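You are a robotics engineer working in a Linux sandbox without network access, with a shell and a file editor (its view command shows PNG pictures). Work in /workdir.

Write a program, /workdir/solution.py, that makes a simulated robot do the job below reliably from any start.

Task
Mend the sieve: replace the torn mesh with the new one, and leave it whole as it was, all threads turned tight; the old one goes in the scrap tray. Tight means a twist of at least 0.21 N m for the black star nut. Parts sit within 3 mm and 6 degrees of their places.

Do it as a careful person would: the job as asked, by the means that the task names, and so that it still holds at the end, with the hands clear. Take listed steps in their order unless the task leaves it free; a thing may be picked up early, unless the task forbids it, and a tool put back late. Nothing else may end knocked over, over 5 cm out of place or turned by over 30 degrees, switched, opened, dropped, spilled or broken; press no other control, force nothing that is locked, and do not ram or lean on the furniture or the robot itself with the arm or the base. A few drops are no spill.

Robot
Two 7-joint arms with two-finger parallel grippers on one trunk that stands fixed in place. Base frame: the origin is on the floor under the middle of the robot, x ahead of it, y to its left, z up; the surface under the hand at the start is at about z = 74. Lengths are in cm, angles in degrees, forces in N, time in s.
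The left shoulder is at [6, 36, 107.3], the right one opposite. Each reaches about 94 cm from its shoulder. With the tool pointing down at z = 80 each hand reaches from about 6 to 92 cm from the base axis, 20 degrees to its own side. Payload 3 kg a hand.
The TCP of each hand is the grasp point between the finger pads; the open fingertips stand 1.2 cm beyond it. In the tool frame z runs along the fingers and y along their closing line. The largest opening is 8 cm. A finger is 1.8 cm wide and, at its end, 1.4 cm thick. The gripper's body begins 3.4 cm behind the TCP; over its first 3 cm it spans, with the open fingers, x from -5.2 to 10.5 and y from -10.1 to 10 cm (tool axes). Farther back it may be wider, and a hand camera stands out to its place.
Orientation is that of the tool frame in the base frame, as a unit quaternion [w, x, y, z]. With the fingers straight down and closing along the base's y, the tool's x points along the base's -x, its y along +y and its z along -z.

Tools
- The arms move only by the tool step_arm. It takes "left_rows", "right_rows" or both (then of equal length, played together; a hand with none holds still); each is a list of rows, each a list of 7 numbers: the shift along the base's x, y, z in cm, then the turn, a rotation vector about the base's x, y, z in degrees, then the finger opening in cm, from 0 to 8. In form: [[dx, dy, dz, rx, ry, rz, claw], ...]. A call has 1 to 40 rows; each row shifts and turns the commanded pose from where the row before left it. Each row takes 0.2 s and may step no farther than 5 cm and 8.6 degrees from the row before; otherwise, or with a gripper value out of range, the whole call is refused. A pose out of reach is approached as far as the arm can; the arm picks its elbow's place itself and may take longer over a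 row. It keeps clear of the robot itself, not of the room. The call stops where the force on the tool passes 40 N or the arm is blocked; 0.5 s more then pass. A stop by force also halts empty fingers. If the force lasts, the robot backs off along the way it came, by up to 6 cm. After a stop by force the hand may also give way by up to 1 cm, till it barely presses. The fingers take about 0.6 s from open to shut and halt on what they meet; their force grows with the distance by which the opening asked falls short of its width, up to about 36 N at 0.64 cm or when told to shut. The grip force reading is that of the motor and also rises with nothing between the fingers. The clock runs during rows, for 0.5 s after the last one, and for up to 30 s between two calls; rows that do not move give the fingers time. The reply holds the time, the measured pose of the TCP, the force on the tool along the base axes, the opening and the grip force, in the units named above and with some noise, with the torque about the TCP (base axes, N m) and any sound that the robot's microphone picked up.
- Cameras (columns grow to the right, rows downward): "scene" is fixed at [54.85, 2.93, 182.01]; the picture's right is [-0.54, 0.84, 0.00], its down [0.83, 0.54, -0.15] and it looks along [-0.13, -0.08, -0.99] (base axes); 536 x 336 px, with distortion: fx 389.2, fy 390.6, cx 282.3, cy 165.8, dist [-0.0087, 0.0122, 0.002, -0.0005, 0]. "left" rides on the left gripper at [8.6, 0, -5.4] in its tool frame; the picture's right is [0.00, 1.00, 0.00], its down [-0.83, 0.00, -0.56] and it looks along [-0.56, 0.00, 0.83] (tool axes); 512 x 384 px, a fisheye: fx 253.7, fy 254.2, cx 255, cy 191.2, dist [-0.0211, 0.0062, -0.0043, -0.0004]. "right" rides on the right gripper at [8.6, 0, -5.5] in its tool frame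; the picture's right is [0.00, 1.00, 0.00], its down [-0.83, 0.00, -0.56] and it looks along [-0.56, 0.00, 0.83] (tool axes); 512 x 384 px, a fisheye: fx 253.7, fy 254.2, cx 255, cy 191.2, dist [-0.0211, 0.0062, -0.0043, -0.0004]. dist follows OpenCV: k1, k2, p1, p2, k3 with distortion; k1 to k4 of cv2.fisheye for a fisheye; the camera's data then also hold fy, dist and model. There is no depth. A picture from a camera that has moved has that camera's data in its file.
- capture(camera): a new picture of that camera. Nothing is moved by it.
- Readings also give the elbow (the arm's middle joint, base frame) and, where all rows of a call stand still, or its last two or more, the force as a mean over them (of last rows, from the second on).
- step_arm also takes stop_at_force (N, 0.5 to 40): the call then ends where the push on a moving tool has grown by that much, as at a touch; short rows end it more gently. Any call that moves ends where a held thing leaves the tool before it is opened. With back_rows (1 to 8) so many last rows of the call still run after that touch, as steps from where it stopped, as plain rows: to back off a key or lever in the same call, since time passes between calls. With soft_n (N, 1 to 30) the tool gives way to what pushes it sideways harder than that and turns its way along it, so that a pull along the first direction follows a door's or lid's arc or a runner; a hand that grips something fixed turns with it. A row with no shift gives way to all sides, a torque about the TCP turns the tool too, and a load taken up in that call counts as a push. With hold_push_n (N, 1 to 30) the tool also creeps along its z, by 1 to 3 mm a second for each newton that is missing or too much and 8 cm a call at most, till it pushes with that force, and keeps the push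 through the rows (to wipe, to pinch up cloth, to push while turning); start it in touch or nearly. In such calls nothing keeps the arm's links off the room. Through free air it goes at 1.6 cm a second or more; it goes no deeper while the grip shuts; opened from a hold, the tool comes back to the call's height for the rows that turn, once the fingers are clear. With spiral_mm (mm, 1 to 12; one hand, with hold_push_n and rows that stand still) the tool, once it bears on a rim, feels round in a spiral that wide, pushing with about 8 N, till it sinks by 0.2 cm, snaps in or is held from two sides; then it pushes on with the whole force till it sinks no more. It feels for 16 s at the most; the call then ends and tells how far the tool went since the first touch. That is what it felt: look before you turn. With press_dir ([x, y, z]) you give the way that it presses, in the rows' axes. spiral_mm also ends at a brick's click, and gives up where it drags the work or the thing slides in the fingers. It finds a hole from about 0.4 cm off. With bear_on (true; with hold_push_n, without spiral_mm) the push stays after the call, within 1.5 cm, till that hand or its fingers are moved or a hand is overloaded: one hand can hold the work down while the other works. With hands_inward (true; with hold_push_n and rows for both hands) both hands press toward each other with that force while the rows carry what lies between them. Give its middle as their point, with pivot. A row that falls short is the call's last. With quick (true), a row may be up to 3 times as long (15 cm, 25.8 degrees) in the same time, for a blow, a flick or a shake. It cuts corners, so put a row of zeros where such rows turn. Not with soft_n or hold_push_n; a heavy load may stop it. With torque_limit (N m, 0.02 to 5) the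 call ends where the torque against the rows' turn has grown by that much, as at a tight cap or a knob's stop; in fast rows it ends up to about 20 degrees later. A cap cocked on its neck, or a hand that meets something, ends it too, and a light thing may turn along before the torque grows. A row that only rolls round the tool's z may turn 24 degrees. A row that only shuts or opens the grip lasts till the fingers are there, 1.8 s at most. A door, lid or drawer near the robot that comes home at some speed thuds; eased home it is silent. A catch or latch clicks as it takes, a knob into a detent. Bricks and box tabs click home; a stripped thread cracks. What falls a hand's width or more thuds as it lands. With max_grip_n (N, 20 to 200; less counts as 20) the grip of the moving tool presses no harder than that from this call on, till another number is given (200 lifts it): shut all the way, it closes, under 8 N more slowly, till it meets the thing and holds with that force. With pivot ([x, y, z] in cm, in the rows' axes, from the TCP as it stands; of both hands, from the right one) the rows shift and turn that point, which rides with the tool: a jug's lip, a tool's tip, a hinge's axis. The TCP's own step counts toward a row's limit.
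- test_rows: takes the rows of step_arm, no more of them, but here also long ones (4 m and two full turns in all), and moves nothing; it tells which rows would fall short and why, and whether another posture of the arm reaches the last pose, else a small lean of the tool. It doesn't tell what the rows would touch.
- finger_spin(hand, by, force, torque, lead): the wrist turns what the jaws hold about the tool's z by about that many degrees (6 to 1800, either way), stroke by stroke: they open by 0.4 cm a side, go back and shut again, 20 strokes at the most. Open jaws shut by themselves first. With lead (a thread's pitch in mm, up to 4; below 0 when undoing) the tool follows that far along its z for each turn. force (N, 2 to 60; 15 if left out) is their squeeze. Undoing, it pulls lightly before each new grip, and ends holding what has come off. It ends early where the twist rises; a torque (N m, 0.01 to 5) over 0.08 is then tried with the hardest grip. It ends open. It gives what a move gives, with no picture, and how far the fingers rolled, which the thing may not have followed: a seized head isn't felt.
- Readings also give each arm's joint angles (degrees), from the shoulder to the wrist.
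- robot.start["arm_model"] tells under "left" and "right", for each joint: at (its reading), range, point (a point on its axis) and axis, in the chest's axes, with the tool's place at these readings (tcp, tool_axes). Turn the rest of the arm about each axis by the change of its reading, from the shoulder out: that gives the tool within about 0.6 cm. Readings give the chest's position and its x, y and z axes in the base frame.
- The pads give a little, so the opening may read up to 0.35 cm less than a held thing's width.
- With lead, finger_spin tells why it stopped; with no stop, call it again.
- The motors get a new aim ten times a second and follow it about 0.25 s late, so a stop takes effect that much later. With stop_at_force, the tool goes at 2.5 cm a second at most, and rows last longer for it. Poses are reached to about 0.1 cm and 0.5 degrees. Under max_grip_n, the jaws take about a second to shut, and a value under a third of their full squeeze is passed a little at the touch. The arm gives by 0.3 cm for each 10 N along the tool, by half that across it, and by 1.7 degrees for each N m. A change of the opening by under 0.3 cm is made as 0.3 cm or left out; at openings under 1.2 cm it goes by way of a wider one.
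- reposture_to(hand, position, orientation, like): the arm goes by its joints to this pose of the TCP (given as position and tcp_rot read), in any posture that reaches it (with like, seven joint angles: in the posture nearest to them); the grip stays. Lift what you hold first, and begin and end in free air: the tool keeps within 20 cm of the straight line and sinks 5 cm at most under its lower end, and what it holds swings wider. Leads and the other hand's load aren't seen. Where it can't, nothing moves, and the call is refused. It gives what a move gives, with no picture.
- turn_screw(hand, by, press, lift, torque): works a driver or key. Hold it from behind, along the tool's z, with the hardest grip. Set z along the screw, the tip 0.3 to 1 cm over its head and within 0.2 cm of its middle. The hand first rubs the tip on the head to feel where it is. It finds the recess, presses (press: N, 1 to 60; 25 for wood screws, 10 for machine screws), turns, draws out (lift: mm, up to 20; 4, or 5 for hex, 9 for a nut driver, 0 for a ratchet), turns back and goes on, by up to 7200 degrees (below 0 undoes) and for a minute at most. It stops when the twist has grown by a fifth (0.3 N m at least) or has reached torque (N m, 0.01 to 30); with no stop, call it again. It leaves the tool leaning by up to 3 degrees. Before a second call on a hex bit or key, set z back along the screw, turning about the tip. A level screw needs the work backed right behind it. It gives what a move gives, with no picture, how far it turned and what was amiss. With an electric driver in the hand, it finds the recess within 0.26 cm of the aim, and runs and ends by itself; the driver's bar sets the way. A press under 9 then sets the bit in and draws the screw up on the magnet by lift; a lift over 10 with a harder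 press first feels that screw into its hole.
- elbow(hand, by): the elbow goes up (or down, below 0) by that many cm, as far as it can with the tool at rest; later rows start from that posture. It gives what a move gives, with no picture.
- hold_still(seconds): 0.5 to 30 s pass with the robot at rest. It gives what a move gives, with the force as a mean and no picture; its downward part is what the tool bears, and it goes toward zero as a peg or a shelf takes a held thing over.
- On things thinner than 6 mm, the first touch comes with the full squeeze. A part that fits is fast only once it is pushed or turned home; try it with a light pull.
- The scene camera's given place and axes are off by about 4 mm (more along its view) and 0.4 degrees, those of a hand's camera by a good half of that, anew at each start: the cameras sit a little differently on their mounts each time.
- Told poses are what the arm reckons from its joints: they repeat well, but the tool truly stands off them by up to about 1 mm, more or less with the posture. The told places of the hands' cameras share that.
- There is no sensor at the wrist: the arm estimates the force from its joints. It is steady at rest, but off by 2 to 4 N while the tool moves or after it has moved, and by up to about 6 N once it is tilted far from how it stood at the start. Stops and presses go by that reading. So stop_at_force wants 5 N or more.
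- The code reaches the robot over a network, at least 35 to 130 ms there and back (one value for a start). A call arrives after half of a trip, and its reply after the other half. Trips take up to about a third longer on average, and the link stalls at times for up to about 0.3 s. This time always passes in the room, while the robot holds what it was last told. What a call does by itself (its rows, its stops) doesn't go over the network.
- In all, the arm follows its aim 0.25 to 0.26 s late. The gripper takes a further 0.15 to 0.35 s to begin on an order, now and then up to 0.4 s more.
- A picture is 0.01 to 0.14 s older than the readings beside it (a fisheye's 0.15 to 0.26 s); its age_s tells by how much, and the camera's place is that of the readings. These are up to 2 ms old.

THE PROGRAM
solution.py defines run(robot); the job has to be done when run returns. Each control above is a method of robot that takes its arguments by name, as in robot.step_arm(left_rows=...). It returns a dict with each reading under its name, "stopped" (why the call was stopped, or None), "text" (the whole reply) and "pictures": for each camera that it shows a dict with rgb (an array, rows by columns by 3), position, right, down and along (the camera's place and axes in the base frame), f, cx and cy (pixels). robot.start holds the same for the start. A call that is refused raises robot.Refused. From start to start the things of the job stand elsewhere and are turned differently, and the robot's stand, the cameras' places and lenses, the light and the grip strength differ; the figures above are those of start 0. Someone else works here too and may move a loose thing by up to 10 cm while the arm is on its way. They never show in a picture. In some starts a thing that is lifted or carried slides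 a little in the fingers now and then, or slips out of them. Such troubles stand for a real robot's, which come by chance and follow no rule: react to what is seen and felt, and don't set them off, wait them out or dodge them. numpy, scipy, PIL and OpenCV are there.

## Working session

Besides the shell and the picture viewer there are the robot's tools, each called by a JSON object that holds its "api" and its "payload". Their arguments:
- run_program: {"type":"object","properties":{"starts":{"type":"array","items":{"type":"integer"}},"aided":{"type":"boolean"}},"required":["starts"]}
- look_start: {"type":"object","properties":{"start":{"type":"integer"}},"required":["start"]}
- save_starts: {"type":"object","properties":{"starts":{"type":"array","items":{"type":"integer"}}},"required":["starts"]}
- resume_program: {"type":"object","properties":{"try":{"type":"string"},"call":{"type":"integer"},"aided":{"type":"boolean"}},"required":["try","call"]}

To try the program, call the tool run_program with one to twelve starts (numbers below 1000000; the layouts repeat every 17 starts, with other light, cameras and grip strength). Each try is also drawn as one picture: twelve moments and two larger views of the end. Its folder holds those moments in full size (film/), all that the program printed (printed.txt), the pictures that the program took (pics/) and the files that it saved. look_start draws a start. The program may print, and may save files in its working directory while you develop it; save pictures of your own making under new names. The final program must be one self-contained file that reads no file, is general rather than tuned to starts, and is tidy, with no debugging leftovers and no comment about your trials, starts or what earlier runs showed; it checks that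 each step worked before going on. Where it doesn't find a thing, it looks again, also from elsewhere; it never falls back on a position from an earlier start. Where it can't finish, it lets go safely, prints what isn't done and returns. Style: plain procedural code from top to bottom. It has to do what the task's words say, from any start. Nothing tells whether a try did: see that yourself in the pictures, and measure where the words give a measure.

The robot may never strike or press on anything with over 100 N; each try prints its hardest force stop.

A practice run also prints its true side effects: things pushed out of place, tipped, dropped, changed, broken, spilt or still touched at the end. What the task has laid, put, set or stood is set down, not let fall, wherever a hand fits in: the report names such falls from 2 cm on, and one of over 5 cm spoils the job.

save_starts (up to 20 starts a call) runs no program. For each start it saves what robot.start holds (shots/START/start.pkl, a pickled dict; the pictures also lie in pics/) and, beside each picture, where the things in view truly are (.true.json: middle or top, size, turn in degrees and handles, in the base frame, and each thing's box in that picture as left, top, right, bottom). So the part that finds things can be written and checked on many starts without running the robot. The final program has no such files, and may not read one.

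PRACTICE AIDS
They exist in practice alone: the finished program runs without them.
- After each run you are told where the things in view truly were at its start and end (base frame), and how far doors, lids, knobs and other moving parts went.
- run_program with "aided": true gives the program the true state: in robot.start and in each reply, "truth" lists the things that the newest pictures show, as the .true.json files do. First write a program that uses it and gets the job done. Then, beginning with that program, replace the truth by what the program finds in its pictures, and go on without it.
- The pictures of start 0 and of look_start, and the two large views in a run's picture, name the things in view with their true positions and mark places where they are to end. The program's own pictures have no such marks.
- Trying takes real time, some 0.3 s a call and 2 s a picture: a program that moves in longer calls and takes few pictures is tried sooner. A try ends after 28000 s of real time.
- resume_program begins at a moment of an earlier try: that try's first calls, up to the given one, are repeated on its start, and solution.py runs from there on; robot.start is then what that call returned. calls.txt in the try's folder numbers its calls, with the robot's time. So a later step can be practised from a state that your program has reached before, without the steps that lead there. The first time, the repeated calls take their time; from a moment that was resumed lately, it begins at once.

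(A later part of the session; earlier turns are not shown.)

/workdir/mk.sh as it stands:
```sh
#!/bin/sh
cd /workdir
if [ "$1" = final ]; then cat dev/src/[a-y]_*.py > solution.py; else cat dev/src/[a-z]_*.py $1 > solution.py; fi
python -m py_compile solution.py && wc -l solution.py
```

```bash
cd /workdir && cat dev/src/d_world.py dev/src/e_plan.py
```

```text
# ---------------------------------------------------------------- where things are

GOOD = 0.48     # the least score of a thing that is really there
SURE = 0.64     # under this score, a match may be only a part of the thing
LEANS = [lean for angle in (-30, -15, 15, 30) for lean in ((angle, 0), (0, angle))]     # of a part that has fallen


def frame_of(name):
    parent = carrier[name]
    return arms[parent]['at'] if parent in SIDE else where(parent) if parent else np.eye(4)


def where(name):
    return frame_of(name) @ things[name]


def hand_over(name, parent):
    """From now on the thing goes with parent."""
    T = where(name)
    carrier[name] = parent
    things[name] = inv(frame_of(name)) @ T


def others(*names):
    return [(SHAPES[KIND[name]], where(name)) for name in things if name not in names and name not in lost]


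def model_of(name):
    """A thing's shape, and the others that may hide it. The base frame is seen with the parts that sit fast on it."""
    if name != BASE:
        return SHAPES[KIND[name]], others(name)
    names = [part for part in (*(UNDER[nut] for nut in sorted(tight)), 'clamp frame') if carrier[part] == BASE]
    parts = [(SHAPES[KIND[part]], things[part]) for part in names]
    if 'clamp frame' in names:
        return joined([(SHAPES['base'], pose()), *parts]), others(BASE, *names)
    return SHAPES['base'], others(BASE)


def view_of(camera, picture):
    if camera == 'scene':
        return make_view(picture)
    arm = arms[camera]
    view = make_view(picture, arm['cast'])
    arm['at'] = view['T'] @ inv(arm['told mount'])
    view.update(side=camera, T=arm['at'] @ arm['mount'],
                blockers=[(gripper_shape(reading(camera, 'gripper_width')), arm['at'])])
    return view


def look(camera):
    time.sleep(0.4)     # a picture is older than its reading, so the arm has to stand still first
    return view_of(camera, link['robot'].capture(camera=camera)['pictures'][camera])


def spread_of(name, shift, height=0.05, tilt=0.05):
    """How far a thing may be off: shift sideways, with a turn to match its size, and in height and tilt."""
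    turn = 20 if KIND[name] == 'nut' else shift * (15 if KIND[name] == 'handle' else 6)
    return [shift, shift, height, tilt, tilt, min(turn, 20)]


def see(view, name, *spread):
    """Corrects a thing's pose from a picture. Returns whether the thing is there, and does not fit better nearby."""
    T = where(name)
    if name in (BASE, TRAY):
        T = pose(*T[:2, 3], TABLE, yaw_of(T))
    part, hiders = model_of(name)
    T, score = locate(view, part, T, spread_of(name, *spread), hiders)
    if KIND[name] == 'nut' and carrier[name] == BASE:
        score += 0.17       # its own shadow and the stud hide a part of its outline
    if GOOD <= score < SURE and carrier[name] is None:
        rival, better = search(view, name, T, 12)
        if better > score + 0.12 and apart(rival, T) > 0.5:
            return False
    if score >= GOOD:
        things[name] = inv(frame_of(name)) @ T
    return score >= GOOD


def must_see(view, name, *spread):
    if not see(view, name, *spread):
        lost.add(name)
        raise Mishap(f'the {name} is not where it was')


def see_load(view, name):
    """Corrects the pose of a held thing, which may have slid or turned in the fingers. Returns the score."""
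    hand, (part, hiders) = arms[carrier[name]]['at'], model_of(name)
    pivot = pose(*inv(things[name])[:3, 3])
    part, held = joined([(part, inv(pivot))]), where(name) @ pivot
    near, far = [0.12, 0.08, 0.08, 0.7, 0.7, 0.7], [0.5, 0.15, 0.5, 3, 7, 2]
    if KIND[name] == 'nut':
        near, far = [0.12, 0.12, 0.08, 0.7, 0.7, 20], [0.4, 0.4, 0.4, 5, 5, 20]
    T, score = fit(view, part, held, held, np.array(near), hiders)
    for spread in (near, far):
        slid, better = locate(view, part, held, spread, hiders)
        if better > score + 0.05:
            T, score = slid, better
    for angle in (-45, -30, -15, 0, 15, 30, 45) if score < SURE else ():
        swung, better = locate(view, part, hand @ pose(z=-0.9) @ tipped(angle) @ inv(hand) @ held, far, hiders)
        if better > max(score + 0.2, SURE):
            T, score = swung, better
    if score < GOOD - 0.05:
        raise Mishap(f'the {name} cannot be made out in the fingers')
    things[name] = inv(hand) @ T @ inv(pivot)
    return score


def within(points, lo, hi):
    return ((points[:, None] > lo) & (points[:, None] < hi)).all(2).any(1)


def possible(name, T):
    """Whether a part at T stays out of the table and out of the other things, and has something to rest on."""
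    points, height = carry(T, SHAPES[KIND[name]]['rows'][:, :3]), lowest(KIND[name], T) - TABLE
    inside, near = (sum(within(carry(inv(P), points), part['lo'] - margin, part['hi'] + margin).sum()
                        for part, P in others(name)) for margin in (-0.5, 1.2))
    return height > -1.0 and inside < 0.02 * len(points) and (height < 2.0 or near > 0)


def lying(kind, tilt, turn):
    """A nut or handle that is turned about its z and tipped toward -x, with its middle over the origin."""
    T = tipped(-tilt) @ pose(yaw=turn) @ inv(pose(*TOPPLING[kind][0]))
    return raised(T, -lowest(kind, T))


def best_fit(view, name, poses, spread):
    part, hiders = model_of(name)
    hiders = [] if name == BASE else hiders
    fits = [locate(view, part, T, spread, hiders) for T in poses]
    fits = [(T, score * colour_share(view, part, T, hiders)) for T, score in fits
            if name in (BASE, TRAY) or possible(name, T) and not taken(view, name, T)]
    return max(fits, key=score_of, default=(None, 0.0))


def score_of(found):
    return found[1]


def taken(view, name, T):
    """Whether the thing's twin is known to lie on the camera's line of sight to T."""
    part, eye = SHAPES[KIND[name]], view['T'][:3, 3]
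    twins = [where(other) for other in things if other != name and KIND[other] == KIND[name] and other not in lost]
    ray, *rays = (carry(P, part['face']).mean(0) - eye for P in (T, *twins))
    return any(np.linalg.norm(np.cross(ray, other)) < 1.4 * part['hi'][:, 1].max() * np.linalg.norm(ray)
               for other in rays)


def search_toppled(view, name, near, radius):
    """Tries each way that a nut or handle can topple, on the best patches of its colour. Returns pose and score."""
    kind, steps = KIND[name], np.arange(-radius, radius, 0.3)
    ground = carry(pose(*near[:2, 3]), lattice(steps, steps, TABLE + 0.3))
    for part, T in others(name):
        flat = carry(inv(T), ground)[:, :2]
        for lo, hi in zip(part['lo'], part['hi']):
            ground[:, 2] = np.maximum(ground[:, 2], (T[2, 3] + hi[2]) * within(flat, [lo[:2]], [hi[:2]]))
    middles = ground + 1.3 * Z
    uv = project(view, middles).reshape(len(steps), -1, 2)
    seen = in_picture(view, uv) & ~hidden(view, middles, others(name)).reshape(len(steps), -1)
    patch, size = seen * likeness(view, uv, SHAPES[kind]['colour']) ** 2, SHAPES[kind]['hi'][:, 1].max() / 0.5
    patch = cv2.GaussianBlur(patch, (0, 0), size) - cv2.GaussianBlur(patch, (0, 0), 3 * size)
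    peaks = np.flatnonzero((patch >= cv2.dilate(patch, np.ones((7, 7)))) & (patch > max(0.1, 0.5 * patch.max())))
    peaks = [i for i in peaks[np.argsort(-patch.ravel()[peaks])] if not taken(view, name, pose(*ground[i]))][:4]
    ways = [(90, turn) for turn in range(0, SHAPES[kind]['period'], 90)] + [(TOPPLING[kind][1], 0)]
    poses = [pose(*ground[i], yaw) @ lying(kind, *way) for i in peaks for way in ways for yaw in range(0, 360, 30)]
    return best_fit(view, name, poses, [0.6, 0.6, 0.6, 9, 9, 15])


def search(view, name, near, radius, leans=((0, 0),)):
    """The likeliest pose in a picture of a thing that may be anywhere within radius of a pose, and its score."""
    flat = name in (BASE, TRAY)
    levels = (0.0,) if flat else (0.6, 2.2, 3.8) if KIND[name] == 'mesh' else (0.4, 2.2, 3.8, 6.0, 8.0)
    grounds = [nudged(pose(*near[:2, 3], TABLE + level, yaw_of(near)), [0, 0, 0, *lean, 0])
               for level in levels for lean in leans]
    found = [c for ground in grounds for c in candidates(view, model_of(name)[0], ground, radius)]
    found = [T for _, T in sorted(found, key=lambda c: -c[0]) if not taken(view, name, T)]
    return best_fit(view, name, found[:4 if flat else 8 + 2 * len(leans)],
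                    spread_of(name, 0.5, *((0.3, 0.4) if flat else (0.7, 5))))


def middles_of(views, name, eye):
    """Where the middle of a small part may be, which a camera at eye saw at about its pose.

    A handle is where all the views show its green. A nut is too shiny for that, but it is on the line of sight.
    """
    (part, hiders), steps = model_of(name), np.arange(-6, 6, 0.4)
    seen = carry(where(name), TOPPLING[KIND[name]][0])
    if KIND[name] == 'nut':
        return [seen + farther * (seen - eye) / np.linalg.norm(seen - eye) for farther in (-1.5, 0, 1.5, 3)]
    points = np.stack(np.meshgrid(steps, steps, steps), -1).reshape(-1, 3) + (*seen[:2], TABLE + 6)
    shares = [likeness(view, project(view, points), part['colour']) * ~hidden(view, points, hiders) for view in views]
    return [points[gaussian_filter(np.min(shares, 0).reshape((len(steps),) * 3), 3.5, mode='constant').argmax()]]


def see_both_ways(views, name, eye):
    """Makes out a nut or handle that lies any way up. From one side alone, it may look like its mirror image."""
    (part, hiders), (centre, upside_down) = model_of(name), TOPPLING[KIND[name]]
    ways = [(tilt, turn) for tilt in (35, 65, 90, 125) for turn in range(0, part['period'], 90)]
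    poses = [pose(*middle, yaw) @ tipped(-tilt) @ pose(yaw=turn) @ inv(pose(*centre))
             for middle in middles_of(views, name, eye)
             for tilt, turn in [(0, 0), *ways, (upside_down, 0)] for yaw in range(0, 360, 30)]
    spread = np.array([0.6, 0.6, 0.6, 12, 12, 12])
    ranked = [sorted((locate(view, part, T, spread, hiders) for T in poses), key=score_of) for view in views]
    found = []
    for T in [where(name), *(T for fits in ranked for T, _ in fits[-8:])]:
        scores = []
        for share in (1, 0.4, 0.15):
            for view in views:
                T, score = locate(view, part, T, share * spread, hiders)
                scores.append(score)
        colour = max(colour_share(view, part, T, hiders) for view in views)
        found.append((T, min(scores[-len(views):]) * colour * (possible(name, T) and not taken(views[0], name, T))))
    things[name], score = max(found, key=score_of)
    return score >= GOOD


def viewpoint(side, T, angle, height):
    """A pose within reach from which the hand's camera looks at T, with this wrist angle."""
    view = with_wrist(side, pose(*T[:2, 3], height), angle) @ pose(-2.5)
    out = view[:3, 3] - shoulder(side)[:3, 3]
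    view[:2, 3] -= out[:2] * max(0.0, 1 - (REACH - 5) / np.linalg.norm(out[:2]))
    view[0, 3], view[1, 3] = max(view[0, 3], 35), np.clip(view[1, 3], -30, 55)
    return view


def nearest_hand(T):
    busy = [side for side in SIDE if load_of(side)]
    return busy[0] if busy else 'left' if apart(shoulder('left'), T) < REACH + 5 else 'right'


def confirm(side, name, eye):
    """Checks a find from close by. If it holds, the things that it may lie against are looked at afresh, too."""
    small, angle, views = KIND[name] in TOPPLING, wrist(side, arms[side]['aim']), []
    for turn in (45, 135) if small else (60,):
        travel(side, viewpoint(side, where(name), angle - math.copysign(turn, angle), SAFE + (0 if small else 4)))
        views.append(look(side))
    spread = (0.7, 0.05, 0.05) if name in (BASE, TRAY) else (0.7, 0.6, 4)
    if see_both_ways(views, name, eye) if small else see(views[0], name, *spread):
        lost.discard(name)
        for neighbour in sorted({BASE, TRAY} - lost):
            if 0 < apart(where(neighbour), where(name)) < 22:
                see(views[-1], neighbour, 0.7)


def find(name):
    """Searches for a thing round its last place, from more and more sides, and checks each find from close by."""
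    last = where(name)
    side = nearest_hand(last)
    ready(side)
    start = float(np.clip(wrist(side, arms[side]['aim']), -130, 130))
    places = [(0, 0, start, 93), (0, 0, wrap(start + 150) * 0.7, 97), None]
    places += [(x, y, angle, 102) for x, y, angle in ((-12, 0, -120), (0, 20, 0), (12, 0, 120), (0, -20, 0))]
    for place in places:
        if place:
            travel(side, viewpoint(side, pose(*place[:2]) @ last, *place[2:]))
            view = look(side)
        else:
            rest(side)
            view = look('scene')
            T, score = search(view, BASE, where(BASE), 16)
            if KIND[name] in TOPPLING and score > GOOD and apart(T, where(BASE)) > 2:       # the sieve has moved, too
                lost.add(BASE)
                find(BASE)
        radius = 16 if place is places[0] else 35
        found = [search(view, name, last, radius)]
        if found[0][1] < SURE + 0.1 and name not in (BASE, TRAY):
            found.append(search(view, name, last, 8, LEANS))
        if KIND[name] in TOPPLING:
            found.append(search_toppled(view, name, last, radius))
        T, score = max(found, key=score_of)
        if score < GOOD - 0.06 * (KIND[name] == 'handle'):      # its green gives a handle away, however it lies
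            continue
        if SHAPES[KIND[name]]['period'] == 180 and abs(wrap(yaw_of(T) - yaw_of(last))) > 90:
            T = T @ pose(yaw=180)
        things[name], carrier[name] = T, None
        confirm(side, name, view['T'][:3, 3])
        if name not in lost:
            return
    raise GiveUp(f'the {name} cannot be found')


def calibrate(side):
    """Works out where the camera really sits on the hand, from views of the sieve all round. Returns the views."""
    arm, views, seen = arms[side], [], []
    for angle in (115, 0, -115):
        travel(side, viewpoint(side, where(BASE), angle * SIDE[side], 96), 8.0)
        views.append(look(side))
        must_see(views[-1], BASE, 0.8, 0.5, 0.6)
        seen.append((arm['at'], inv(views[-1]['T']) @ where(BASE)))
    start = where(BASE)

    def misses(x):
        base = pose(x[6], x[7], TABLE, x[8])
        gaps = [gap(base, hand @ nudged(arm['told mount'], x[:6]) @ T) for hand, T in seen]
        return np.r_[(np.array(gaps) / [0.04, 0.04, 0.04, 0.3, 0.3, 0.1]).ravel(), x[:6] / 0.3]

    result = least_squares(misses, np.r_[np.zeros(6), start[:2, 3], yaw_of(start)])
    if abs(result.fun).max() > 5:
        raise Mishap('the views of the sieve disagree')
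    arm.update(mount=nudged(arm['told mount'], result.x[:6]), ready=True)
    things[BASE] = pose(*result.x[6:8], TABLE, result.x[8])
    for view, (hand, _) in zip(views, seen):
        view['T'] = hand @ arm['mount']
    return views


def ready(side):
    if not arms[side]['ready'] and BASE not in lost:
        calibrate(side)


# ---------------------------------------------------------------- choosing grips and places

GRID = lattice(range(25, 106), range(-42, 76), TABLE)
GRID_ROWS = 81
table = {}      # 'votes': over 0 where the grid shows bare table; 'kept': the place kept for the clamp frame


def survey(views):
    """Notes where these pictures show bare table. A near view counts more than a far one."""
    votes = np.zeros(len(GRID))
    for view in views:
        uv = project(view, GRID)
        light, red, yellow = sample(view['tint'], uv).T
        ray = GRID - view['T'][:3, 3]
        steep = (ray[:, 2] / np.linalg.norm(ray, axis=1)) ** 2
        bare = (light > 0.35) & (red > -0.15) & (red < 0.08) & (yellow < 0.085)
        seen = (steep > 0.15) & in_picture(view, uv, 8) & ~hidden(view, GRID, others())
        votes += seen * steep * np.where(bare, 1, -1)
    table['votes'] = np.where(votes == 0, table.get('votes', 0), votes)


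def seat_of(name):
    """Where a part belongs on the sieve; a nut is first put where it rides on its thread."""
    return where(BASE) @ pose(z=RIDE * (KIND[name] == 'nut')) @ SEATS[name]


def goals_of(name):
    """The poses in which a part may end."""
    if name == 'torn mesh':
        return [where(TRAY) @ pose(z=0.4, yaw=turn) for turn in (0, 180)]
    turns = dict(nut=range(0, 360, 30), mesh=(0, 180)).get(KIND[name], (0,))
    return [seat_of(name) @ pose(yaw=turn) for turn in turns]


def opening_for(name, grip):
    lengthwise = KIND[name] == 'handle' and abs(grip[0, 1]) > 0.7
    return GRIPS[KIND[name]][1] + 1.6 * lengthwise


def bumps(name, T, grip, caution=1):
    """Whether the hand, with this grip on a thing at T, meets the table or another thing, open or as it closes."""
    if KIND[name] != 'nut' and np.linalg.norm(T[:3, 3] - seat_of(name)[:3, 3]) < 1.0 and tilt_of(grip) < 3:
        return False
    hand, opening = T @ grip, opening_for(name, grip)
    swept = [(-1.1, 1.1, y - 0.8, y + 0.8, -1.0, 3.4) for y in (0.2 - opening / 2, opening / 2 - 0.2)]
    body = gripper_shape(opening, swept + BODY)
    room = caution * np.array([[0.2, 0.2, 0]] * 8 + [[1, 1, 0.3]] * len(BODY))
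    lo, hi = body['lo'] - room, body['hi'] + room
    corners = np.vstack([lattice((a[0], b[0]), (a[1], b[1]), a[2]) for a, b in zip(body['lo'], body['hi'])])
    return carry(hand, corners)[:, 2].min() < TABLE - 0.3 * (tilt_of(hand) > 25) or any(
        within(carry(inv(hand) @ P, np.r_[part['rows'][:, :3], part['face']]), lo, hi).any()
        for part, P in others(name) if apart(P, hand) < 32 + 0.3 * tilt_of(hand))


def strain(side, T):
    """How awkward a pose is for an arm; infinite beyond its range.

    A hand that leans far needs a stretched arm, and it may not lean back, as that lowers the forearm.
    """
    joint, tilt = T @ pose(z=HAND), tilt_of(T)
    reach, angle, y = apart(shoulder(side), joint), abs(wrist(side, T)) + 0.6 * max(0.0, tilt - 10), joint[1, 3]
    nearest = max(50, apart(shoulder(side), T) - 4) if tilt > 40 else 42 if tilt > 25 else 28
    if not nearest < reach < REACH - 4 * (tilt > 25) or not -40 < y < 72 or angle > 150 or tilt > 60:
        return math.inf
    cost = 0.05 * max(0.0, reach - 66) ** 2 + 0.1 * max(0.0, angle - 110) + max(0.0, -30 - y, y - 62) + 0.5 * tilt
    cost += 2 * max(0.0, 20 - apart(joint, resting(OTHER[side])))
    return cost + 50 * sum(apart(T, B) < 10 and np.linalg.norm(gap(T, B)[3:]) < 40 for B in arms[side]['missed'])


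def spare_grips(name, T):
    """Further grips, mostly with a leaning hand, for a part that lies too far out or too near another thing."""
    kind = KIND[name]
    if kind not in PINCHES:
        return [nudged(grip @ pose(z=0.2), [0, 0, 0, *lean, 0]) for grip in GRIPS[kind][0] for angle in (10, 16, 22)
                for lean in ((0, angle), (0, -angle), (np.sign(inv(grip)[1, 3]) * angle, 0))]
    grips = []
    for line in PINCHES[kind]:
        x, y, z = (T @ line)[2, :3]
        grips += [line @ tipped(math.degrees(math.atan2(x, z)) + lean) @ pose(z=back) for back in (0.7, 1.2)
                  for lean in (0, 12, -12, 22, -22, 32, -32) if abs(y) < 0.7]
    return [grip for grip in grips if carry(inv(grip), SHAPES[kind]['rows'][:, :3])[:, 2].max() < 3]


def lie_of(name, T):
    """How a part at T rests: its tilt, and the turns about its z that lying() may take for it."""
    kind, tilt, turn = KIND[name], tilt_of(T), math.degrees(math.atan2(-T[2, 1], T[2, 0]))
    if kind not in TOPPLING or tilt < 45:
        return 0, []
    if tilt > 135:
        return TOPPLING[kind][1], range(0, 360, 45) if kind == 'nut' else [0]
    return 90, [turn if kind == 'nut' else 90 * round(turn / 90)]


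def toppled_grips(kind, tilt, turn):
    """The upright grips on a part that lies so, along the line that it has to be rolled about."""
    return [pose(*TOPPLING[kind][0], -turn) @ tipped(tilt) @ pose(z=0.9, yaw=yaw) for yaw in (0, 180)]


def holds(name, T, grips, caution=1):
    """The ways to take a part that lies at T, as (cost, hand, grip). After mishaps, others get their chance."""
    found = [(strain(side, T @ grip) + 0.005 * abs(spin_between(side, arms[side]['aim'], T @ grip))
              + 8 * (side == 'right') + np.random.uniform(0, 2 * link['mishaps']), side, grip)
             for grip in grips for side in SIDE]
    return [hold for hold in found if hold[0] < math.inf and not bumps(name, T, hold[2], caution)]


def holds_now(name, grips, caution=1):
    """The ways to take a part where it is. What is held keeps its hand and grip."""
    if carrier[name] in SIDE:
        return [(0, carrier[name], inv(things[name]))]
    return holds(name, where(name), grips, caution)


def plan(name, T, ways, goals):
    """The hand, grip and goal that best bring a part from T to one of the goals, or None."""
    options = [(cost + strain(side, goal @ grip) + 0.01 * abs(spin_between(side, T @ grip, goal @ grip)),
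                side, grip, goal) for cost, side, grip in ways for goal in goals]
    return next((option[1:] for option in sorted(options, key=lambda option: option[0])
                 if option[0] < math.inf and not bumps(name, option[3], option[2])), None)


def elbow_room(name):
    """For each point of the grid, how far the bare table reaches round it, with this thing left out."""
    free = cv2.medianBlur((table['votes'] > 0).reshape(GRID_ROWS, -1).astype(np.uint8), 3).ravel() > 0
    kept = [(SHAPES['clamp'], table['kept'])] if name != 'clamp frame' and 'kept' in table else []
    for part, T in others(name) + kept:
        free &= ~within(carry(inv(T), GRID)[:, :2], part['lo'].min(0)[:2] - 0.5, part['hi'].max(0)[:2] + 0.5)
    return cv2.distanceTransform(np.pad(free.reshape(GRID_ROWS, -1), 1).astype(np.uint8), cv2.DIST_L2, 5)[1:-1, 1:-1]


def room_round(name, T, room):
    part = SHAPES[KIND[name]]
    i, j = np.rint(carry(T, np.r_[part['rows'][:, :3], part['face']]) - GRID[0]).astype(int).T[:2]
    return room[np.clip(i, 0, room.shape[0] - 1), np.clip(j, 0, room.shape[1] - 1)].min()


def places(name, side, lie):
    """Yields places on the bare table, the handiest first, each as the poses in which a part can lie there."""
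    room, now = elbow_room(name), where(name)
    half = min(SHAPES[KIND[name]]['hi'].max(0)[:2])
    reach = np.linalg.norm(GRID[:, :2] - shoulder(side)[:2, 3], axis=1)
    from_sieve = np.linalg.norm(np.maximum(abs(carry(inv(where(BASE)), GRID))[:, :2] - (15, 8), 0), axis=1)
    cost = 0.15 * np.linalg.norm(GRID[:, :2] - now[:2, 3], axis=1) + np.maximum(0, abs(reach - 57) - 11)
    cost += 1.5 * np.maximum(0, 13 - from_sieve)        # the gripper's body needs room beside the sieve
    cost += 0.7 * np.maximum(0, abs(GRID[:, 1] - 15) - 42)      # and furniture stands at the table's ends
    ranked = sorted((cost[i] + more, margin, i) for margin, more in ((5, 0), (3.5, 3), (2.5, 9), (1.5, 25))
                    for i in np.flatnonzero((reach < REACH + half) & (room.ravel() > margin + half))[::2])
    for _, margin, i in ranked:
        goals = [pose(*GRID[i], yaw_of(now) + turn) @ lie for turn in range(0, 360, 15 if half > 5 else 45)]
        yield [goal for goal in goals if room_round(name, goal, room) > margin]


def place_for(name, ways, lie, suits=None):
    """The hand, grip and goal for setting a part on the bare table in this lie, or None."""
    T = where(name)
    ways = [way for way in sorted(ways, key=lambda way: way[0])
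            if tilt_of(lie @ way[2]) < 60 and not bumps(name, raised(lie, TABLE), way[2])][:16]
    for side in dict.fromkeys(way[1] for way in ways):
        for goals in islice((goals for goals in places(name, side, lie) if plan(name, T, ways, goals)), 100):
            choice = plan(name, T, ways, [goal for goal in goals if not suits or suits(goal)])
            if choice:
                return choice
    return None


def free_place(name):
    """The hand, grip and goal for setting a part aside, where it can be taken on from.

    One that has toppled is rolled over if it can be. Else it is laid flat or, at worst, left as it hangs.
    """
    kind, T = KIND[name], where(name)
    tilt, turns = lie_of(name, T)
    grips = [grip for turn in turns for grip in toppled_grips(kind, tilt, turn)] or GRIPS[kind][0]
    lean, end = ROLLS.get((kind, tilt), (0, 0))
    rolls = [place_for(name, [(0, side, grip)], lying(kind, end, turn))
             for turn in turns for grip in toppled_grips(kind, tilt + lean, turn) for side in SIDE]

    def onward(P):
        if not tilt:        # it has to be within reach even if it comes to rest a little farther out
            return all(plan(name, Q, holds(name, Q, grips), goals_of(name)) for Q in (pose(1.0) @ P, P))
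        found = [(cost + strain(side, roll[2] @ grip), roll) for roll in rolls if roll
                 for cost, side, grip in holds(name, P, [roll[1]]) if side == roll[0]]
        return min(found, key=lambda option: option[0], default=(0, None))[1]

    roll = tilt and carrier[name] not in SIDE and onward(T)
    if roll:
        return roll
    spare = spare_grips(name, T)
    ways = holds_now(name, grips) or holds_now(name, spare) or holds_now(name, grips + spare, -1)
    if not ways:
        raise GiveUp(f'the {name} lies where it cannot be gripped')
    choice = (place_for(name, ways, lying(kind, tilt, turns[0]) if tilt else pose(), onward)
              or place_for(name, ways, pose(*-T[:2, 3], -lowest(kind, T)) @ T))
    if not choice:
        raise GiveUp(f'there is no room for the {name}')
    return choice
```

```bash
cd /workdir && ./mk.sh final && awk 'length>120' solution.py | wc -l && grep -n -i "debug\|open(\|truth\|imwrite" solution.py; cp solution.py dev/final_048.py; rm -rf dev/src_048; cp -r dev/src dev/src_048; python -m pyflakes solution.py 2>&1 | head
```

```text
1696 solution.py
0
python3.13: No module named pyflakes
```

{"api": "run_program", "payload": {"starts": [1040,1041,1045,1048,1052,1053,1054,1055,1056,1057,1058,1059], "aided": false}}

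```text
start 1040: the program ran to its end; ended at 1030 s after 719 calls; force stops 0; side effects: none; picture: runs/048_start1040/film.png
truly, at the start (base frame, cm): sieve base frame middle [62.5, 15.4, 78.6], turned -63.0 degrees; new mesh middle [59.7, 51.1, 76.4], turned -148.0 degrees; sieve clamp frame middle [62.5, 15.4, 78.9], turned -63.0 degrees; green sieve handle middle [57.1, 25.8, 81.3], turned 117.0 degrees; green sieve handle middle [67.9, 5.0, 81.3], turned -63.0 degrees; black star nut middle [57.8, 24.4, 82.1], turned -63.0 degrees; black star nut middle [67.1, 6.5, 82.1], turned -63.0 degrees; torn mesh middle [62.5, 15.4, 77.5], turned -63.0 degrees; scrap tray top [59.7, -17.8, 74.4], turned -70.0 degrees; scrap tray middle [59.7, -17.8, 75.7], turned -70.0 degrees; mesh board middle [63.9, 52.9, 75.1], turned -82.0 degrees
truly, at the end (base frame, cm): sieve base frame middle [62.8, 15.4, 78.6], turned -70.0 degrees; new mesh middle [62.8, 15.4, 77.5], turned -70.0 degrees; sieve clamp frame middle [62.8, 15.3, 78.9], turned -70.0 degrees; green sieve handle middle [58.7, 26.4, 81.3], turned 109.0 degrees; green sieve handle middle [66.8, 4.4, 81.3], turned -71.0 degrees; black star nut middle [59.3, 24.9, 82.1], turned -172.0 degrees; black star nut middle [66.2, 5.9, 82.1], turned -77.0 degrees; torn mesh middle [59.7, -18.1, 75.9], turned -70.0 degrees; scrap tray top [59.7, -17.8, 74.4], turned -70.0 degrees
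The sieve is mended.

start 1041: the program ran to its end; ended at 1103 s after 700 calls; force stops 0; side effects: none; picture: runs/048_start1041/film.png
truly, at the start (base frame, cm): sieve base frame middle [54.4, 5.7, 78.6], turned -90.0 degrees; new mesh middle [50.0, 33.4, 76.4], turned -132.0 degrees; sieve clamp frame middle [54.4, 5.7, 78.9], turned -90.0 degrees; green sieve handle middle [54.4, 17.4, 81.3], turned 90.0 degrees; green sieve handle middle [54.3, -6.0, 81.3], turned -90.0 degrees; black star nut middle [54.4, 15.8, 82.1], turned -90.0 degrees; black star nut middle [54.3, -4.4, 82.1], turned -90.0 degrees; torn mesh middle [54.4, 5.7, 77.5], turned -90.0 degrees; scrap tray top [48.0, -21.5, 74.4], turned -85.0 degrees; scrap tray middle [48.0, -21.5, 75.7], turned -85.0 degrees; mesh board middle [55.2, 40.3, 75.1], turned -86.0 degrees
truly, at the end (base frame, cm): sieve base frame middle [53.9, 5.4, 78.6], turned -99.0 degrees; new mesh middle [53.9, 5.4, 77.5], turned -99.0 degrees; sieve clamp frame middle [53.9, 5.4, 78.9], turned -99.0 degrees; green sieve handle middle [55.7, 17.0, 81.3], turned 81.0 degrees; green sieve handle middle [52.2, -6.1, 81.3], turned -99.0 degrees; black star nut middle [55.5, 15.4, 82.1], turned -150.0 degrees; black star nut middle [52.4, -4.6, 82.1], turned -149.0 degrees; torn mesh middle [48.1, -21.7, 75.9], turned -85.0 degrees; scrap tray top [48.0, -21.5, 74.4], turned -85.0 degrees
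The sieve is mended.

start 1045: the program ran to its end; ended at 927 s after 652 calls; force stops 0; side effects: none; picture: runs/048_start1045/film.png
truly, at the start (base frame, cm): sieve base frame middle [66.5, 13.2, 78.6], turned -110.0 degrees; new mesh middle [65.6, 48.9, 76.4], turned 173.0 degrees; sieve clamp frame middle [66.5, 13.2, 78.9], turned -110.0 degrees; green sieve handle middle [70.5, 24.2, 81.3], turned 70.0 degrees; green sieve handle middle [62.5, 2.2, 81.3], turned -110.0 degrees; black star nut middle [70.0, 22.7, 82.1], turned -110.0 degrees; black star nut middle [63.0, 3.7, 82.1], turned -110.0 degrees; torn mesh middle [66.5, 13.2, 77.5], turned -110.0 degrees; scrap tray top [65.0, -17.8, 74.4], turned -90.0 degrees; scrap tray middle [65.0, -17.8, 75.7], turned -90.0 degrees; mesh board middle [60.5, 46.6, 75.1], turned -93.0 degrees
truly, at the end (base frame, cm): sieve base frame middle [66.5, 13.2, 78.6], turned -119.0 degrees; new mesh middle [66.6, 13.1, 77.5], turned 61.0 degrees; sieve clamp frame middle [66.5, 13.2, 78.9], turned -119.0 degrees; green sieve handle middle [72.2, 23.5, 81.3], turned 60.0 degrees; green sieve handle middle [60.9, 3.0, 81.3], turned -120.0 degrees; black star nut middle [71.5, 22.1, 82.1], turned 140.0 degrees; black star nut middle [61.6, 4.4, 82.1], turned 147.0 degrees; torn mesh middle [64.9, -17.9, 75.9], turned -90.0 degrees; scrap tray top [65.0, -17.8, 74.4], turned -90.0 degrees
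The sieve is mended.

start 1048: the program ran to its end; ended at 1016 s after 688 calls; force stops 0; side effects: none; picture: runs/048_start1048/film.png
truly, at the start (base frame, cm): sieve base frame middle [56.1, 18.3, 78.6], turned -69.0 degrees; new mesh middle [52.1, 58.6, 76.4], turned -161.0 degrees; sieve clamp frame middle [56.1, 18.3, 78.9], turned -69.0 degrees; green sieve handle middle [51.8, 29.2, 81.3], turned 111.0 degrees; green sieve handle middle [60.4, 7.4, 81.3], turned -69.0 degrees; black star nut middle [52.4, 27.7, 82.1], turned -69.0 degrees; black star nut middle [59.8, 8.9, 82.1], turned -69.0 degrees; torn mesh middle [56.1, 18.3, 77.5], turned -69.0 degrees; scrap tray top [52.3, -16.5, 74.4], turned -89.0 degrees; scrap tray middle [52.3, -16.5, 75.7], turned -89.0 degrees; mesh board middle [51.8, 52.7, 75.1], turned -84.0 degrees
truly, at the end (base frame, cm): sieve base frame middle [56.3, 18.3, 78.6], turned -77.0 degrees; new mesh middle [56.4, 18.2, 77.5], turned 103.0 degrees; sieve clamp frame middle [56.4, 18.3, 78.9], turned -77.0 degrees; green sieve handle middle [53.6, 29.7, 81.3], turned 103.0 degrees; green sieve handle middle [59.1, 6.9, 81.3], turned -77.0 degrees; black star nut middle [54.0, 28.1, 82.1], turned -173.0 degrees; black star nut middle [58.7, 8.4, 82.1], turned -172.0 degrees; torn mesh middle [52.2, -13.2, 75.9], turned -89.0 degrees; scrap tray top [52.3, -16.5, 74.4], turned -89.0 degrees
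Trying again: the first handle slipped out of the fingers
The sieve is mended.

start 1052: the program ran to its end; ended at 1031 s after 696 calls; force stops 0; side effects: none; picture: runs/048_start1052/film.png
truly, at the start (base frame, cm): sieve base frame middle [61.7, 15.3, 78.6], turned -64.0 degrees; new mesh middle [72.6, 46.5, 76.4], turned 61.0 degrees; sieve clamp frame middle [61.7, 15.3, 78.9], turned -64.0 degrees; green sieve handle middle [56.6, 25.8, 81.3], turned 116.0 degrees; green sieve handle middle [66.8, 4.7, 81.3], turned -64.0 degrees; black star nut middle [57.3, 24.4, 82.1], turned -64.0 degrees; black star nut middle [66.1, 6.2, 82.1], turned -64.0 degrees; torn mesh middle [61.7, 15.3, 77.5], turned -64.0 degrees; scrap tray top [63.7, -13.5, 74.4], turned -94.0 degrees; scrap tray middle [63.7, -13.5, 75.7], turned -94.0 degrees; mesh board middle [64.0, 52.8, 75.1], turned -98.0 degrees
truly, at the end (base frame, cm): sieve base frame middle [62.0, 15.4, 78.6], turned -73.0 degrees; new mesh middle [62.1, 15.4, 77.5], turned 107.0 degrees; sieve clamp frame middle [62.1, 15.3, 78.9], turned -73.0 degrees; green sieve handle middle [58.6, 26.6, 81.3], turned 106.0 degrees; green sieve handle middle [65.4, 4.2, 81.3], turned -74.0 degrees; black star nut middle [59.1, 25.1, 82.1], turned -169.0 degrees; black star nut middle [64.9, 5.7, 82.1], turned -168.0 degrees; torn mesh middle [63.7, -13.4, 75.9], turned -95.0 degrees; scrap tray top [63.7, -13.5, 74.4], turned -94.0 degrees
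Trying again: the second nut is not where it was
The sieve is mended.

start 1053: the program ran to its end; ended at 1006 s after 680 calls; force stops 0; side effects: none; picture: runs/048_start1053/film.png
truly, at the start (base frame, cm): sieve base frame middle [50.4, 4.8, 78.6], turned -114.0 degrees; new mesh middle [53.2, 44.9, 76.4], turned -55.0 degrees; sieve clamp frame middle [50.4, 4.8, 78.9], turned -114.0 degrees; green sieve handle middle [55.2, 15.5, 81.3], turned 66.0 degrees; green sieve handle middle [45.6, -5.9, 81.3], turned -114.0 degrees; black star nut middle [54.5, 14.0, 82.1], turned -114.0 degrees; black star nut middle [46.3, -4.4, 82.1], turned -114.0 degrees; torn mesh middle [50.4, 4.8, 77.5], turned -114.0 degrees; scrap tray top [57.6, -27.1, 74.4], turned -111.0 degrees; scrap tray middle [57.6, -27.1, 75.7], turned -111.0 degrees; mesh board middle [56.9, 43.4, 75.1], turned -95.0 degrees
truly, at the end (base frame, cm): sieve base frame middle [50.4, 4.7, 78.6], turned -123.0 degrees; new mesh middle [50.4, 4.7, 77.5], turned -123.0 degrees; sieve clamp frame middle [50.4, 4.7, 78.9], turned -123.0 degrees; green sieve handle middle [56.9, 14.5, 81.3], turned 57.0 degrees; green sieve handle middle [44.0, -5.1, 81.3], turned -123.0 degrees; black star nut middle [56.0, 13.2, 82.1], turned 96.0 degrees; black star nut middle [44.9, -3.7, 82.1], turned 102.0 degrees; torn mesh middle [57.5, -27.2, 75.9], turned -111.0 degrees; scrap tray top [57.6, -27.1, 74.4], turned -111.0 degrees
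Trying again: the first handle slipped out of the fingers
The sieve is mended.

start 1054: the program ran to its end; ended at 959 s after 659 calls; force stops 0; side effects: none; picture: runs/048_start1054/film.png
truly, at the start (base frame, cm): sieve base frame middle [64.5, 6.7, 78.6], turned -91.0 degrees; new mesh middle [51.5, 35.4, 76.4], turned -163.0 degrees; sieve clamp frame middle [64.5, 6.7, 78.9], turned -91.0 degrees; green sieve handle middle [64.8, 18.4, 81.3], turned 89.0 degrees; green sieve handle middle [64.3, -5.0, 81.3], turned -91.0 degrees; black star nut middle [64.8, 16.8, 82.1], turned -91.0 degrees; black star nut middle [64.3, -3.4, 82.1], turned -91.0 degrees; torn mesh middle [64.5, 6.7, 77.5], turned -91.0 degrees; scrap tray top [48.0, -24.1, 74.4], turned -89.0 degrees; scrap tray middle [48.0, -24.1, 75.7], turned -89.0 degrees; mesh board middle [54.9, 46.5, 75.1], turned -74.0 degrees
truly, at the end (base frame, cm): sieve base frame middle [64.3, 6.8, 78.6], turned -99.0 degrees; new mesh middle [64.3, 6.8, 77.5], turned 81.0 degrees; sieve clamp frame middle [64.3, 6.9, 78.9], turned -99.0 degrees; green sieve handle middle [66.1, 18.4, 81.3], turned 81.0 degrees; green sieve handle middle [62.5, -4.7, 81.3], turned -99.0 degrees; black star nut middle [65.9, 16.8, 82.1], turned 160.0 degrees; black star nut middle [62.7, -3.1, 82.1], turned 166.0 degrees; torn mesh middle [48.0, -21.5, 75.9], turned -89.0 degrees; scrap tray top [48.0, -24.1, 74.4], turned -89.0 degrees
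The sieve is mended.

start 1055: the program ran to its end; ended at 1014 s after 650 calls; force stops 0; side effects: none; picture: runs/048_start1055/film.png
truly, at the start (base frame, cm): sieve base frame middle [58.6, 12.6, 78.6], turned -112.0 degrees; new mesh middle [64.6, 47.1, 76.4], turned -148.0 degrees; sieve clamp frame middle [58.6, 12.6, 78.9], turned -112.0 degrees; green sieve handle middle [62.9, 23.5, 81.3], turned 68.0 degrees; green sieve handle middle [54.2, 1.7, 81.3], turned -112.0 degrees; black star nut middle [62.3, 22.0, 82.1], turned -112.0 degrees; black star nut middle [54.8, 3.2, 82.1], turned -112.0 degrees; torn mesh middle [58.6, 12.6, 77.5], turned -112.0 degrees; scrap tray top [54.0, -16.6, 74.4], turned -100.0 degrees; scrap tray middle [54.0, -16.6, 75.7], turned -100.0 degrees; mesh board middle [57.7, 46.4, 75.1], turned -103.0 degrees
truly, at the end (base frame, cm): sieve base frame middle [58.3, 13.1, 78.6], turned -122.0 degrees; new mesh middle [58.3, 13.0, 77.5], turned -122.0 degrees; sieve clamp frame middle [58.3, 13.2, 78.9], turned -122.0 degrees; green sieve handle middle [64.5, 23.0, 81.3], turned 57.0 degrees; green sieve handle middle [52.1, 3.1, 81.3], turned -122.0 degrees; black star nut middle [63.7, 21.6, 82.1], turned 116.0 degrees; black star nut middle [52.9, 4.5, 82.1], turned 98.0 degrees; torn mesh middle [53.7, -18.1, 75.9], turned -100.0 degrees; scrap tray top [54.0, -16.6, 74.4], turned -100.0 degrees
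Trying again: the first handle is not where it was
The sieve is mended.

start 1056: the program ran to its end; ended at 1051 s after 712 calls; force stops 0; side effects: none; picture: runs/048_start1056/film.png
truly, at the start (base frame, cm): sieve base frame middle [62.9, 16.9, 78.6], turned -93.0 degrees; new mesh middle [63.8, 43.0, 76.4], turned -10.0 degrees; sieve clamp frame middle [62.9, 16.9, 78.9], turned -93.0 degrees; green sieve handle middle [63.6, 28.5, 81.3], turned 87.0 degrees; green sieve handle middle [62.3, 5.2, 81.3], turned -93.0 degrees; black star nut middle [63.5, 26.9, 82.1], turned -93.0 degrees; black star nut middle [62.3, 6.8, 82.1], turned -93.0 degrees; torn mesh middle [62.9, 16.9, 77.5], turned -93.0 degrees; scrap tray top [63.1, -18.0, 74.4], turned -121.0 degrees; scrap tray middle [63.1, -18.0, 75.7], turned -121.0 degrees; mesh board middle [62.3, 52.8, 75.1], turned -104.0 degrees
truly, at the end (base frame, cm): sieve base frame middle [63.3, 17.2, 78.6], turned -106.0 degrees; new mesh middle [63.4, 17.2, 77.5], turned -106.0 degrees; sieve clamp frame middle [63.3, 17.2, 78.9], turned -106.0 degrees; green sieve handle middle [66.6, 28.5, 81.3], turned 73.0 degrees; green sieve handle middle [60.0, 5.9, 81.3], turned -106.0 degrees; black star nut middle [66.1, 26.9, 82.1], turned 149.0 degrees; black star nut middle [60.6, 7.5, 82.1], turned -155.0 degrees; torn mesh middle [62.9, -18.1, 75.9], turned -121.0 degrees; scrap tray top [63.1, -18.0, 74.4], turned -121.0 degrees
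Trying again: the first handle slipped out of the fingers
The sieve is mended.

start 1057: the program ran to its end; ended at 470 s after 284 calls; force stops 0; side effects: none; picture: runs/048_start1057/film.png
truly, at the start (base frame, cm): sieve base frame middle [62.5, 15.4, 78.6], turned -63.0 degrees; new mesh middle [59.7, 51.1, 76.4], turned -148.0 degrees; sieve clamp frame middle [62.5, 15.4, 78.9], turned -63.0 degrees; green sieve handle middle [57.1, 25.8, 81.3], turned 117.0 degrees; green sieve handle middle [67.9, 5.1, 81.3], turned -63.0 degrees; black star nut middle [57.8, 24.4, 82.1], turned -63.0 degrees; black star nut middle [67.1, 6.5, 82.1], turned -63.0 degrees; torn mesh middle [62.5, 15.4, 77.5], turned -63.0 degrees; scrap tray top [59.7, -17.8, 74.4], turned -70.0 degrees; scrap tray middle [59.7, -17.8, 75.7], turned -70.0 degrees; mesh board middle [63.8, 52.9, 75.1], turned -82.0 degrees
truly, at the end (base frame, cm): sieve base frame middle [68.7, 29.6, 78.6], turned 18.0 degrees; new mesh middle [59.7, 51.3, 76.4], turned -147.0 degrees; sieve clamp frame middle [85.0, 9.9, 75.4], turned -70.0 degrees; green sieve handle middle [45.4, -1.6, 75.4], turned -73.0 degrees; green sieve handle middle [73.5, -2.6, 75.4], turned 17.0 degrees; black star nut middle [47.0, 8.9, 74.8], turned 92.0 degrees; black star nut middle [52.9, 0.9, 74.8], turned -54.0 degrees; torn mesh middle [56.3, -16.3, 77.6], turned 20.0 degrees; scrap tray top [59.3, -17.8, 74.4], turned -70.0 degrees
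Trying again: stopped in row 10 (left hand): the held thing left the tool; the commanded pose is now the measured one
Trying again: the base frame is not where it was
Trying again: something lies under the torn mesh
Trying again: something lies under the torn mesh
Trying again: the left hand fell short
Stopped, as there is no room for the torn mesh. Not done: put the torn mesh in the scrap tray; put the new mesh on; put the clamp frame on; put the first handle on; put the second handle on; put the first nut on; tighten the first nut; put the second nut on; tighten the second nut
While leaving: there is no room for the torn mesh

start 1058: the program ran to its end; ended at 1321 s after 765 calls; force stops 0; side effects: none; picture: runs/048_start1058/film.png
truly, at the start (base frame, cm): sieve base frame middle [54.4, 5.7, 78.6], turned -90.0 degrees; new mesh middle [50.0, 33.4, 76.4], turned -132.0 degrees; sieve clamp frame middle [54.4, 5.7, 78.9], turned -90.0 degrees; green sieve handle middle [54.4, 17.4, 81.3], turned 90.0 degrees; green sieve handle middle [54.3, -6.0, 81.3], turned -90.0 degrees; black star nut middle [54.4, 15.8, 82.1], turned -90.0 degrees; black star nut middle [54.3, -4.4, 82.1], turned -90.0 degrees; torn mesh middle [54.4, 5.7, 77.5], turned -90.0 degrees; scrap tray top [48.0, -21.5, 74.4], turned -85.0 degrees; scrap tray middle [48.0, -21.5, 75.7], turned -85.0 degrees; mesh board middle [55.2, 40.3, 75.1], turned -86.0 degrees
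truly, at the end (base frame, cm): sieve base frame middle [54.3, 5.2, 78.6], turned -99.0 degrees; new mesh middle [54.3, 5.2, 77.5], turned -99.0 degrees; sieve clamp frame middle [54.3, 5.2, 78.9], turned -99.0 degrees; green sieve handle middle [56.2, 16.8, 81.3], turned 80.0 degrees; green sieve handle middle [52.4, -6.4, 81.3], turned -100.0 degrees; black star nut middle [55.9, 15.1, 82.1], turned 173.0 degrees; black star nut middle [52.7, -4.8, 82.1], turned 111.0 degrees; torn mesh middle [48.2, -21.9, 75.9], turned -85.0 degrees; scrap tray top [48.0, -21.5, 74.4], turned -85.0 degrees
Trying again: the first handle is not where it was
The sieve is mended.

start 1059: the program ran to its end; ended at 1146 s after 769 calls; force stops 0; side effects: none; picture: runs/048_start1059/film.png
truly, at the start (base frame, cm): sieve base frame middle [55.5, 15.3, 78.6], turned -68.0 degrees; new mesh middle [53.3, 44.3, 76.4], turned -89.0 degrees; sieve clamp frame middle [55.5, 15.3, 78.9], turned -68.0 degrees; green sieve handle middle [51.2, 26.2, 81.3], turned 112.0 degrees; green sieve handle middle [59.8, 4.5, 81.3], turned -68.0 degrees; black star nut middle [51.8, 24.7, 82.1], turned -68.0 degrees; black star nut middle [59.2, 6.0, 82.1], turned -68.0 degrees; torn mesh middle [55.5, 15.3, 77.5], turned -68.0 degrees; scrap tray top [62.5, -16.1, 74.4], turned -114.0 degrees; scrap tray middle [62.5, -16.1, 75.7], turned -114.0 degrees; mesh board middle [61.3, 46.6, 75.1], turned -94.0 degrees
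truly, at the end (base frame, cm): sieve base frame middle [55.5, 15.6, 78.6], turned -82.0 degrees; new mesh middle [55.4, 15.5, 77.5], turned -82.0 degrees; sieve clamp frame middle [55.4, 15.6, 78.9], turned -82.0 degrees; green sieve handle middle [53.7, 27.3, 81.3], turned 97.0 degrees; green sieve handle middle [57.1, 4.0, 81.3], turned -81.0 degrees; black star nut middle [54.0, 25.6, 82.1], turned 175.0 degrees; black star nut middle [56.9, 5.6, 82.1], turned 177.0 degrees; torn mesh middle [62.5, -16.2, 75.9], turned -115.0 degrees; scrap tray top [62.5, -16.1, 74.4], turned -114.0 degrees
Trying again: the new mesh is not where it was
Trying again: the second handle has swung in the fingers
Trying again: the second handle needed another grip
The sieve is mended.
```

View /workdir/runs/048_start1057/film.png

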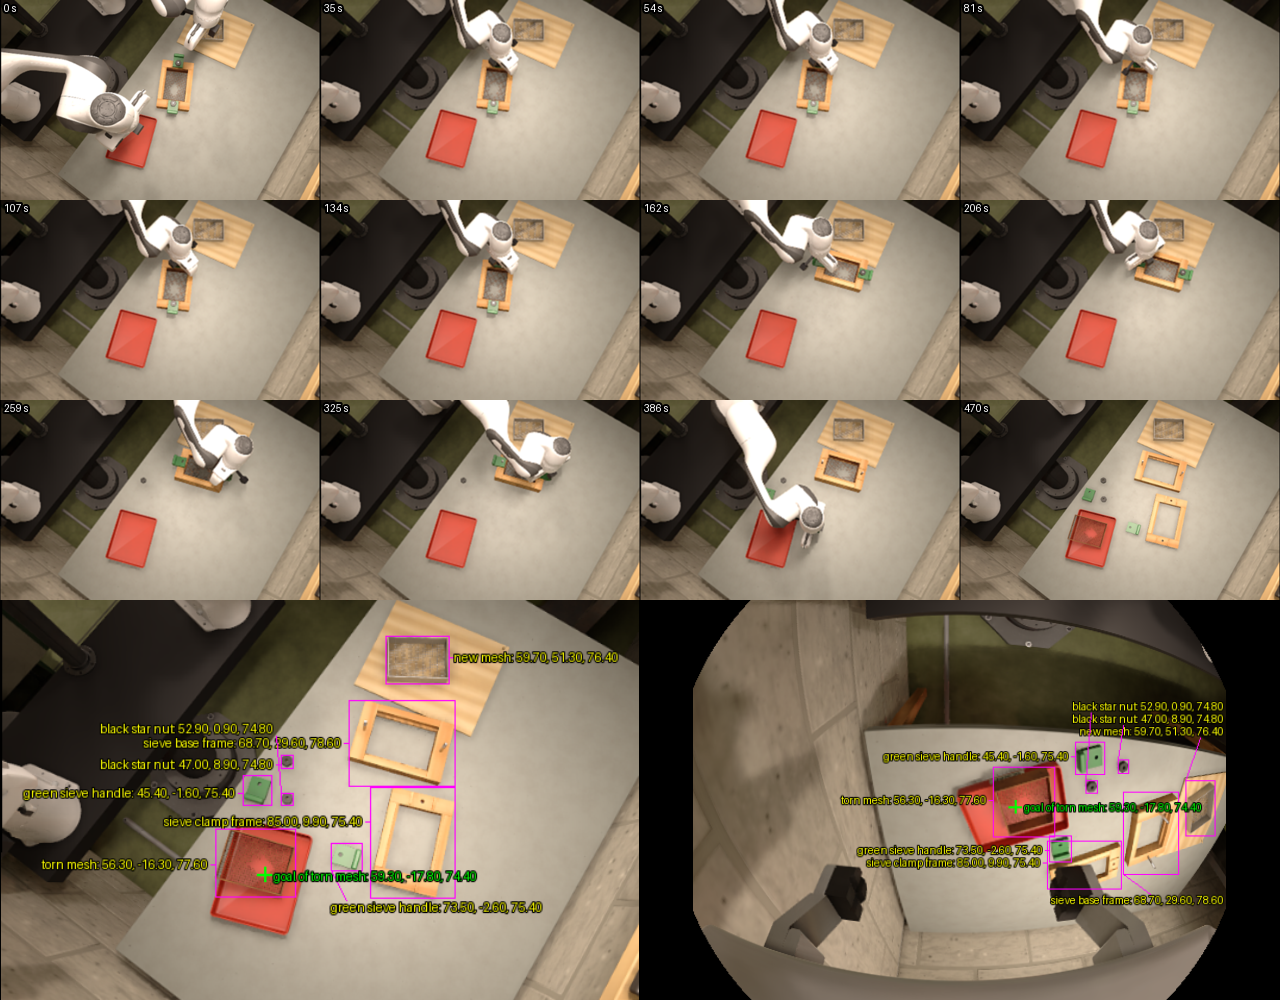

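```bash
cd /workdir; ls runs/048_start1057 runs/048_start1057/film; sed -n 205,290p runs/048_start1057/calls.txt | cut -c1-260; ls runs/048_start1057/pics | tail -40
```

```text
runs/048_start1057:
calls.txt
film
film.png
pics
printed.txt
solution.py

runs/048_start1057/film:
00_0s.png
01_35s.png
02_54s.png
03_81s.png
04_107s.png
05_134s.png
06_162s.png
07_206s.png
08_259s.png
09_325s.png
10_386s.png
11_470s.png
205 367.4 s step_arm
206 370.4 s step_arm
207 371.2 s step_arm
208 371.6 s capture
209 373.0 s step_arm
210 373.4 s capture
211 375.4 s step_arm
212 377.1 s step_arm
213 378.0 s step_arm
214 379.2 s step_arm
215 379.6 s capture
216 386.5 s step_arm
217 387.6 s step_arm
218 388.1 s capture
219 389.3 s step_arm
220 390.5 s step_arm
221 391.9 s step_arm
222 393.1 s step_arm
223 393.5 s capture
224 395.2 s step_arm
225 397.0 s step_arm
226 397.8 s step_arm
227 398.2 s capture
228 399.8 s step_arm
229 400.2 s capture
230 402.3 s step_arm
231 403.4 s step_arm
232 405.0 s step_arm
233 405.4 s capture
234 408.7 s step_arm
235 409.8 s step_arm
236 410.3 s capture
237 411.6 s step_arm
238 412.8 s step_arm
239 414.3 s step_arm
240 415.6 s step_arm
241 416.0 s capture
242 417.2 s step_arm
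243 419.9 s step_arm
244 420.7 s step_arm
245 421.1 s capture
246 422.5 s step_arm
247 423.0 s capture
248 424.9 s step_arm
249 425.9 s step_arm
250 427.6 s step_arm
251 428.1 s capture
252 432.4 s step_arm
253 433.1 s step_arm
254 433.6 s capture
255 434.9 s step_arm
256 435.3 s capture
257 436.7 s step_arm
258 437.7 s step_arm
259 438.9 s step_arm
260 440.6 s step_arm
261 441.4 s step_arm
262 442.1 s step_arm
263 442.6 s capture
264 443.7 s step_arm
265 444.1 s capture
266 445.6 s step_arm
267 446.6 s step_arm
268 447.6 s step_arm
269 449.4 s step_arm
270 450.1 s step_arm
271 450.9 s step_arm
272 451.3 s capture
273 452.4 s step_arm
274 452.9 s capture
275 455.2 s step_arm
276 457.1 s step_arm
277 461.3 s step_arm
278 462.3 s step_arm
279 463.3 s step_arm
280 464.4 s step_arm
281 465.2 s step_arm
282 466.2 s step_arm
283 469.6 s reposture_to
284 470.4 s step_arm
240_left.json
240_left.png
244_left.json
244_left.png
246_left.json
246_left.png
251_left.json
251_left.png
255_left.json
255_left.png
260_left.json
260_left.png
264_left.json
264_left.png
266_left.json
266_left.png
270_left.json
270_left.png
274_left.json
274_left.png
279_left.json
279_left.png
283_left.json
283_left.png
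285_left.json
285_left.png
289_left.json
289_left.png
293_left.json
293_left.png
295_left.json
295_left.png
302_left.json
302_left.png
304_left.json
304_left.png
311_left.json
311_left.png
313_left.json
313_left.png
```

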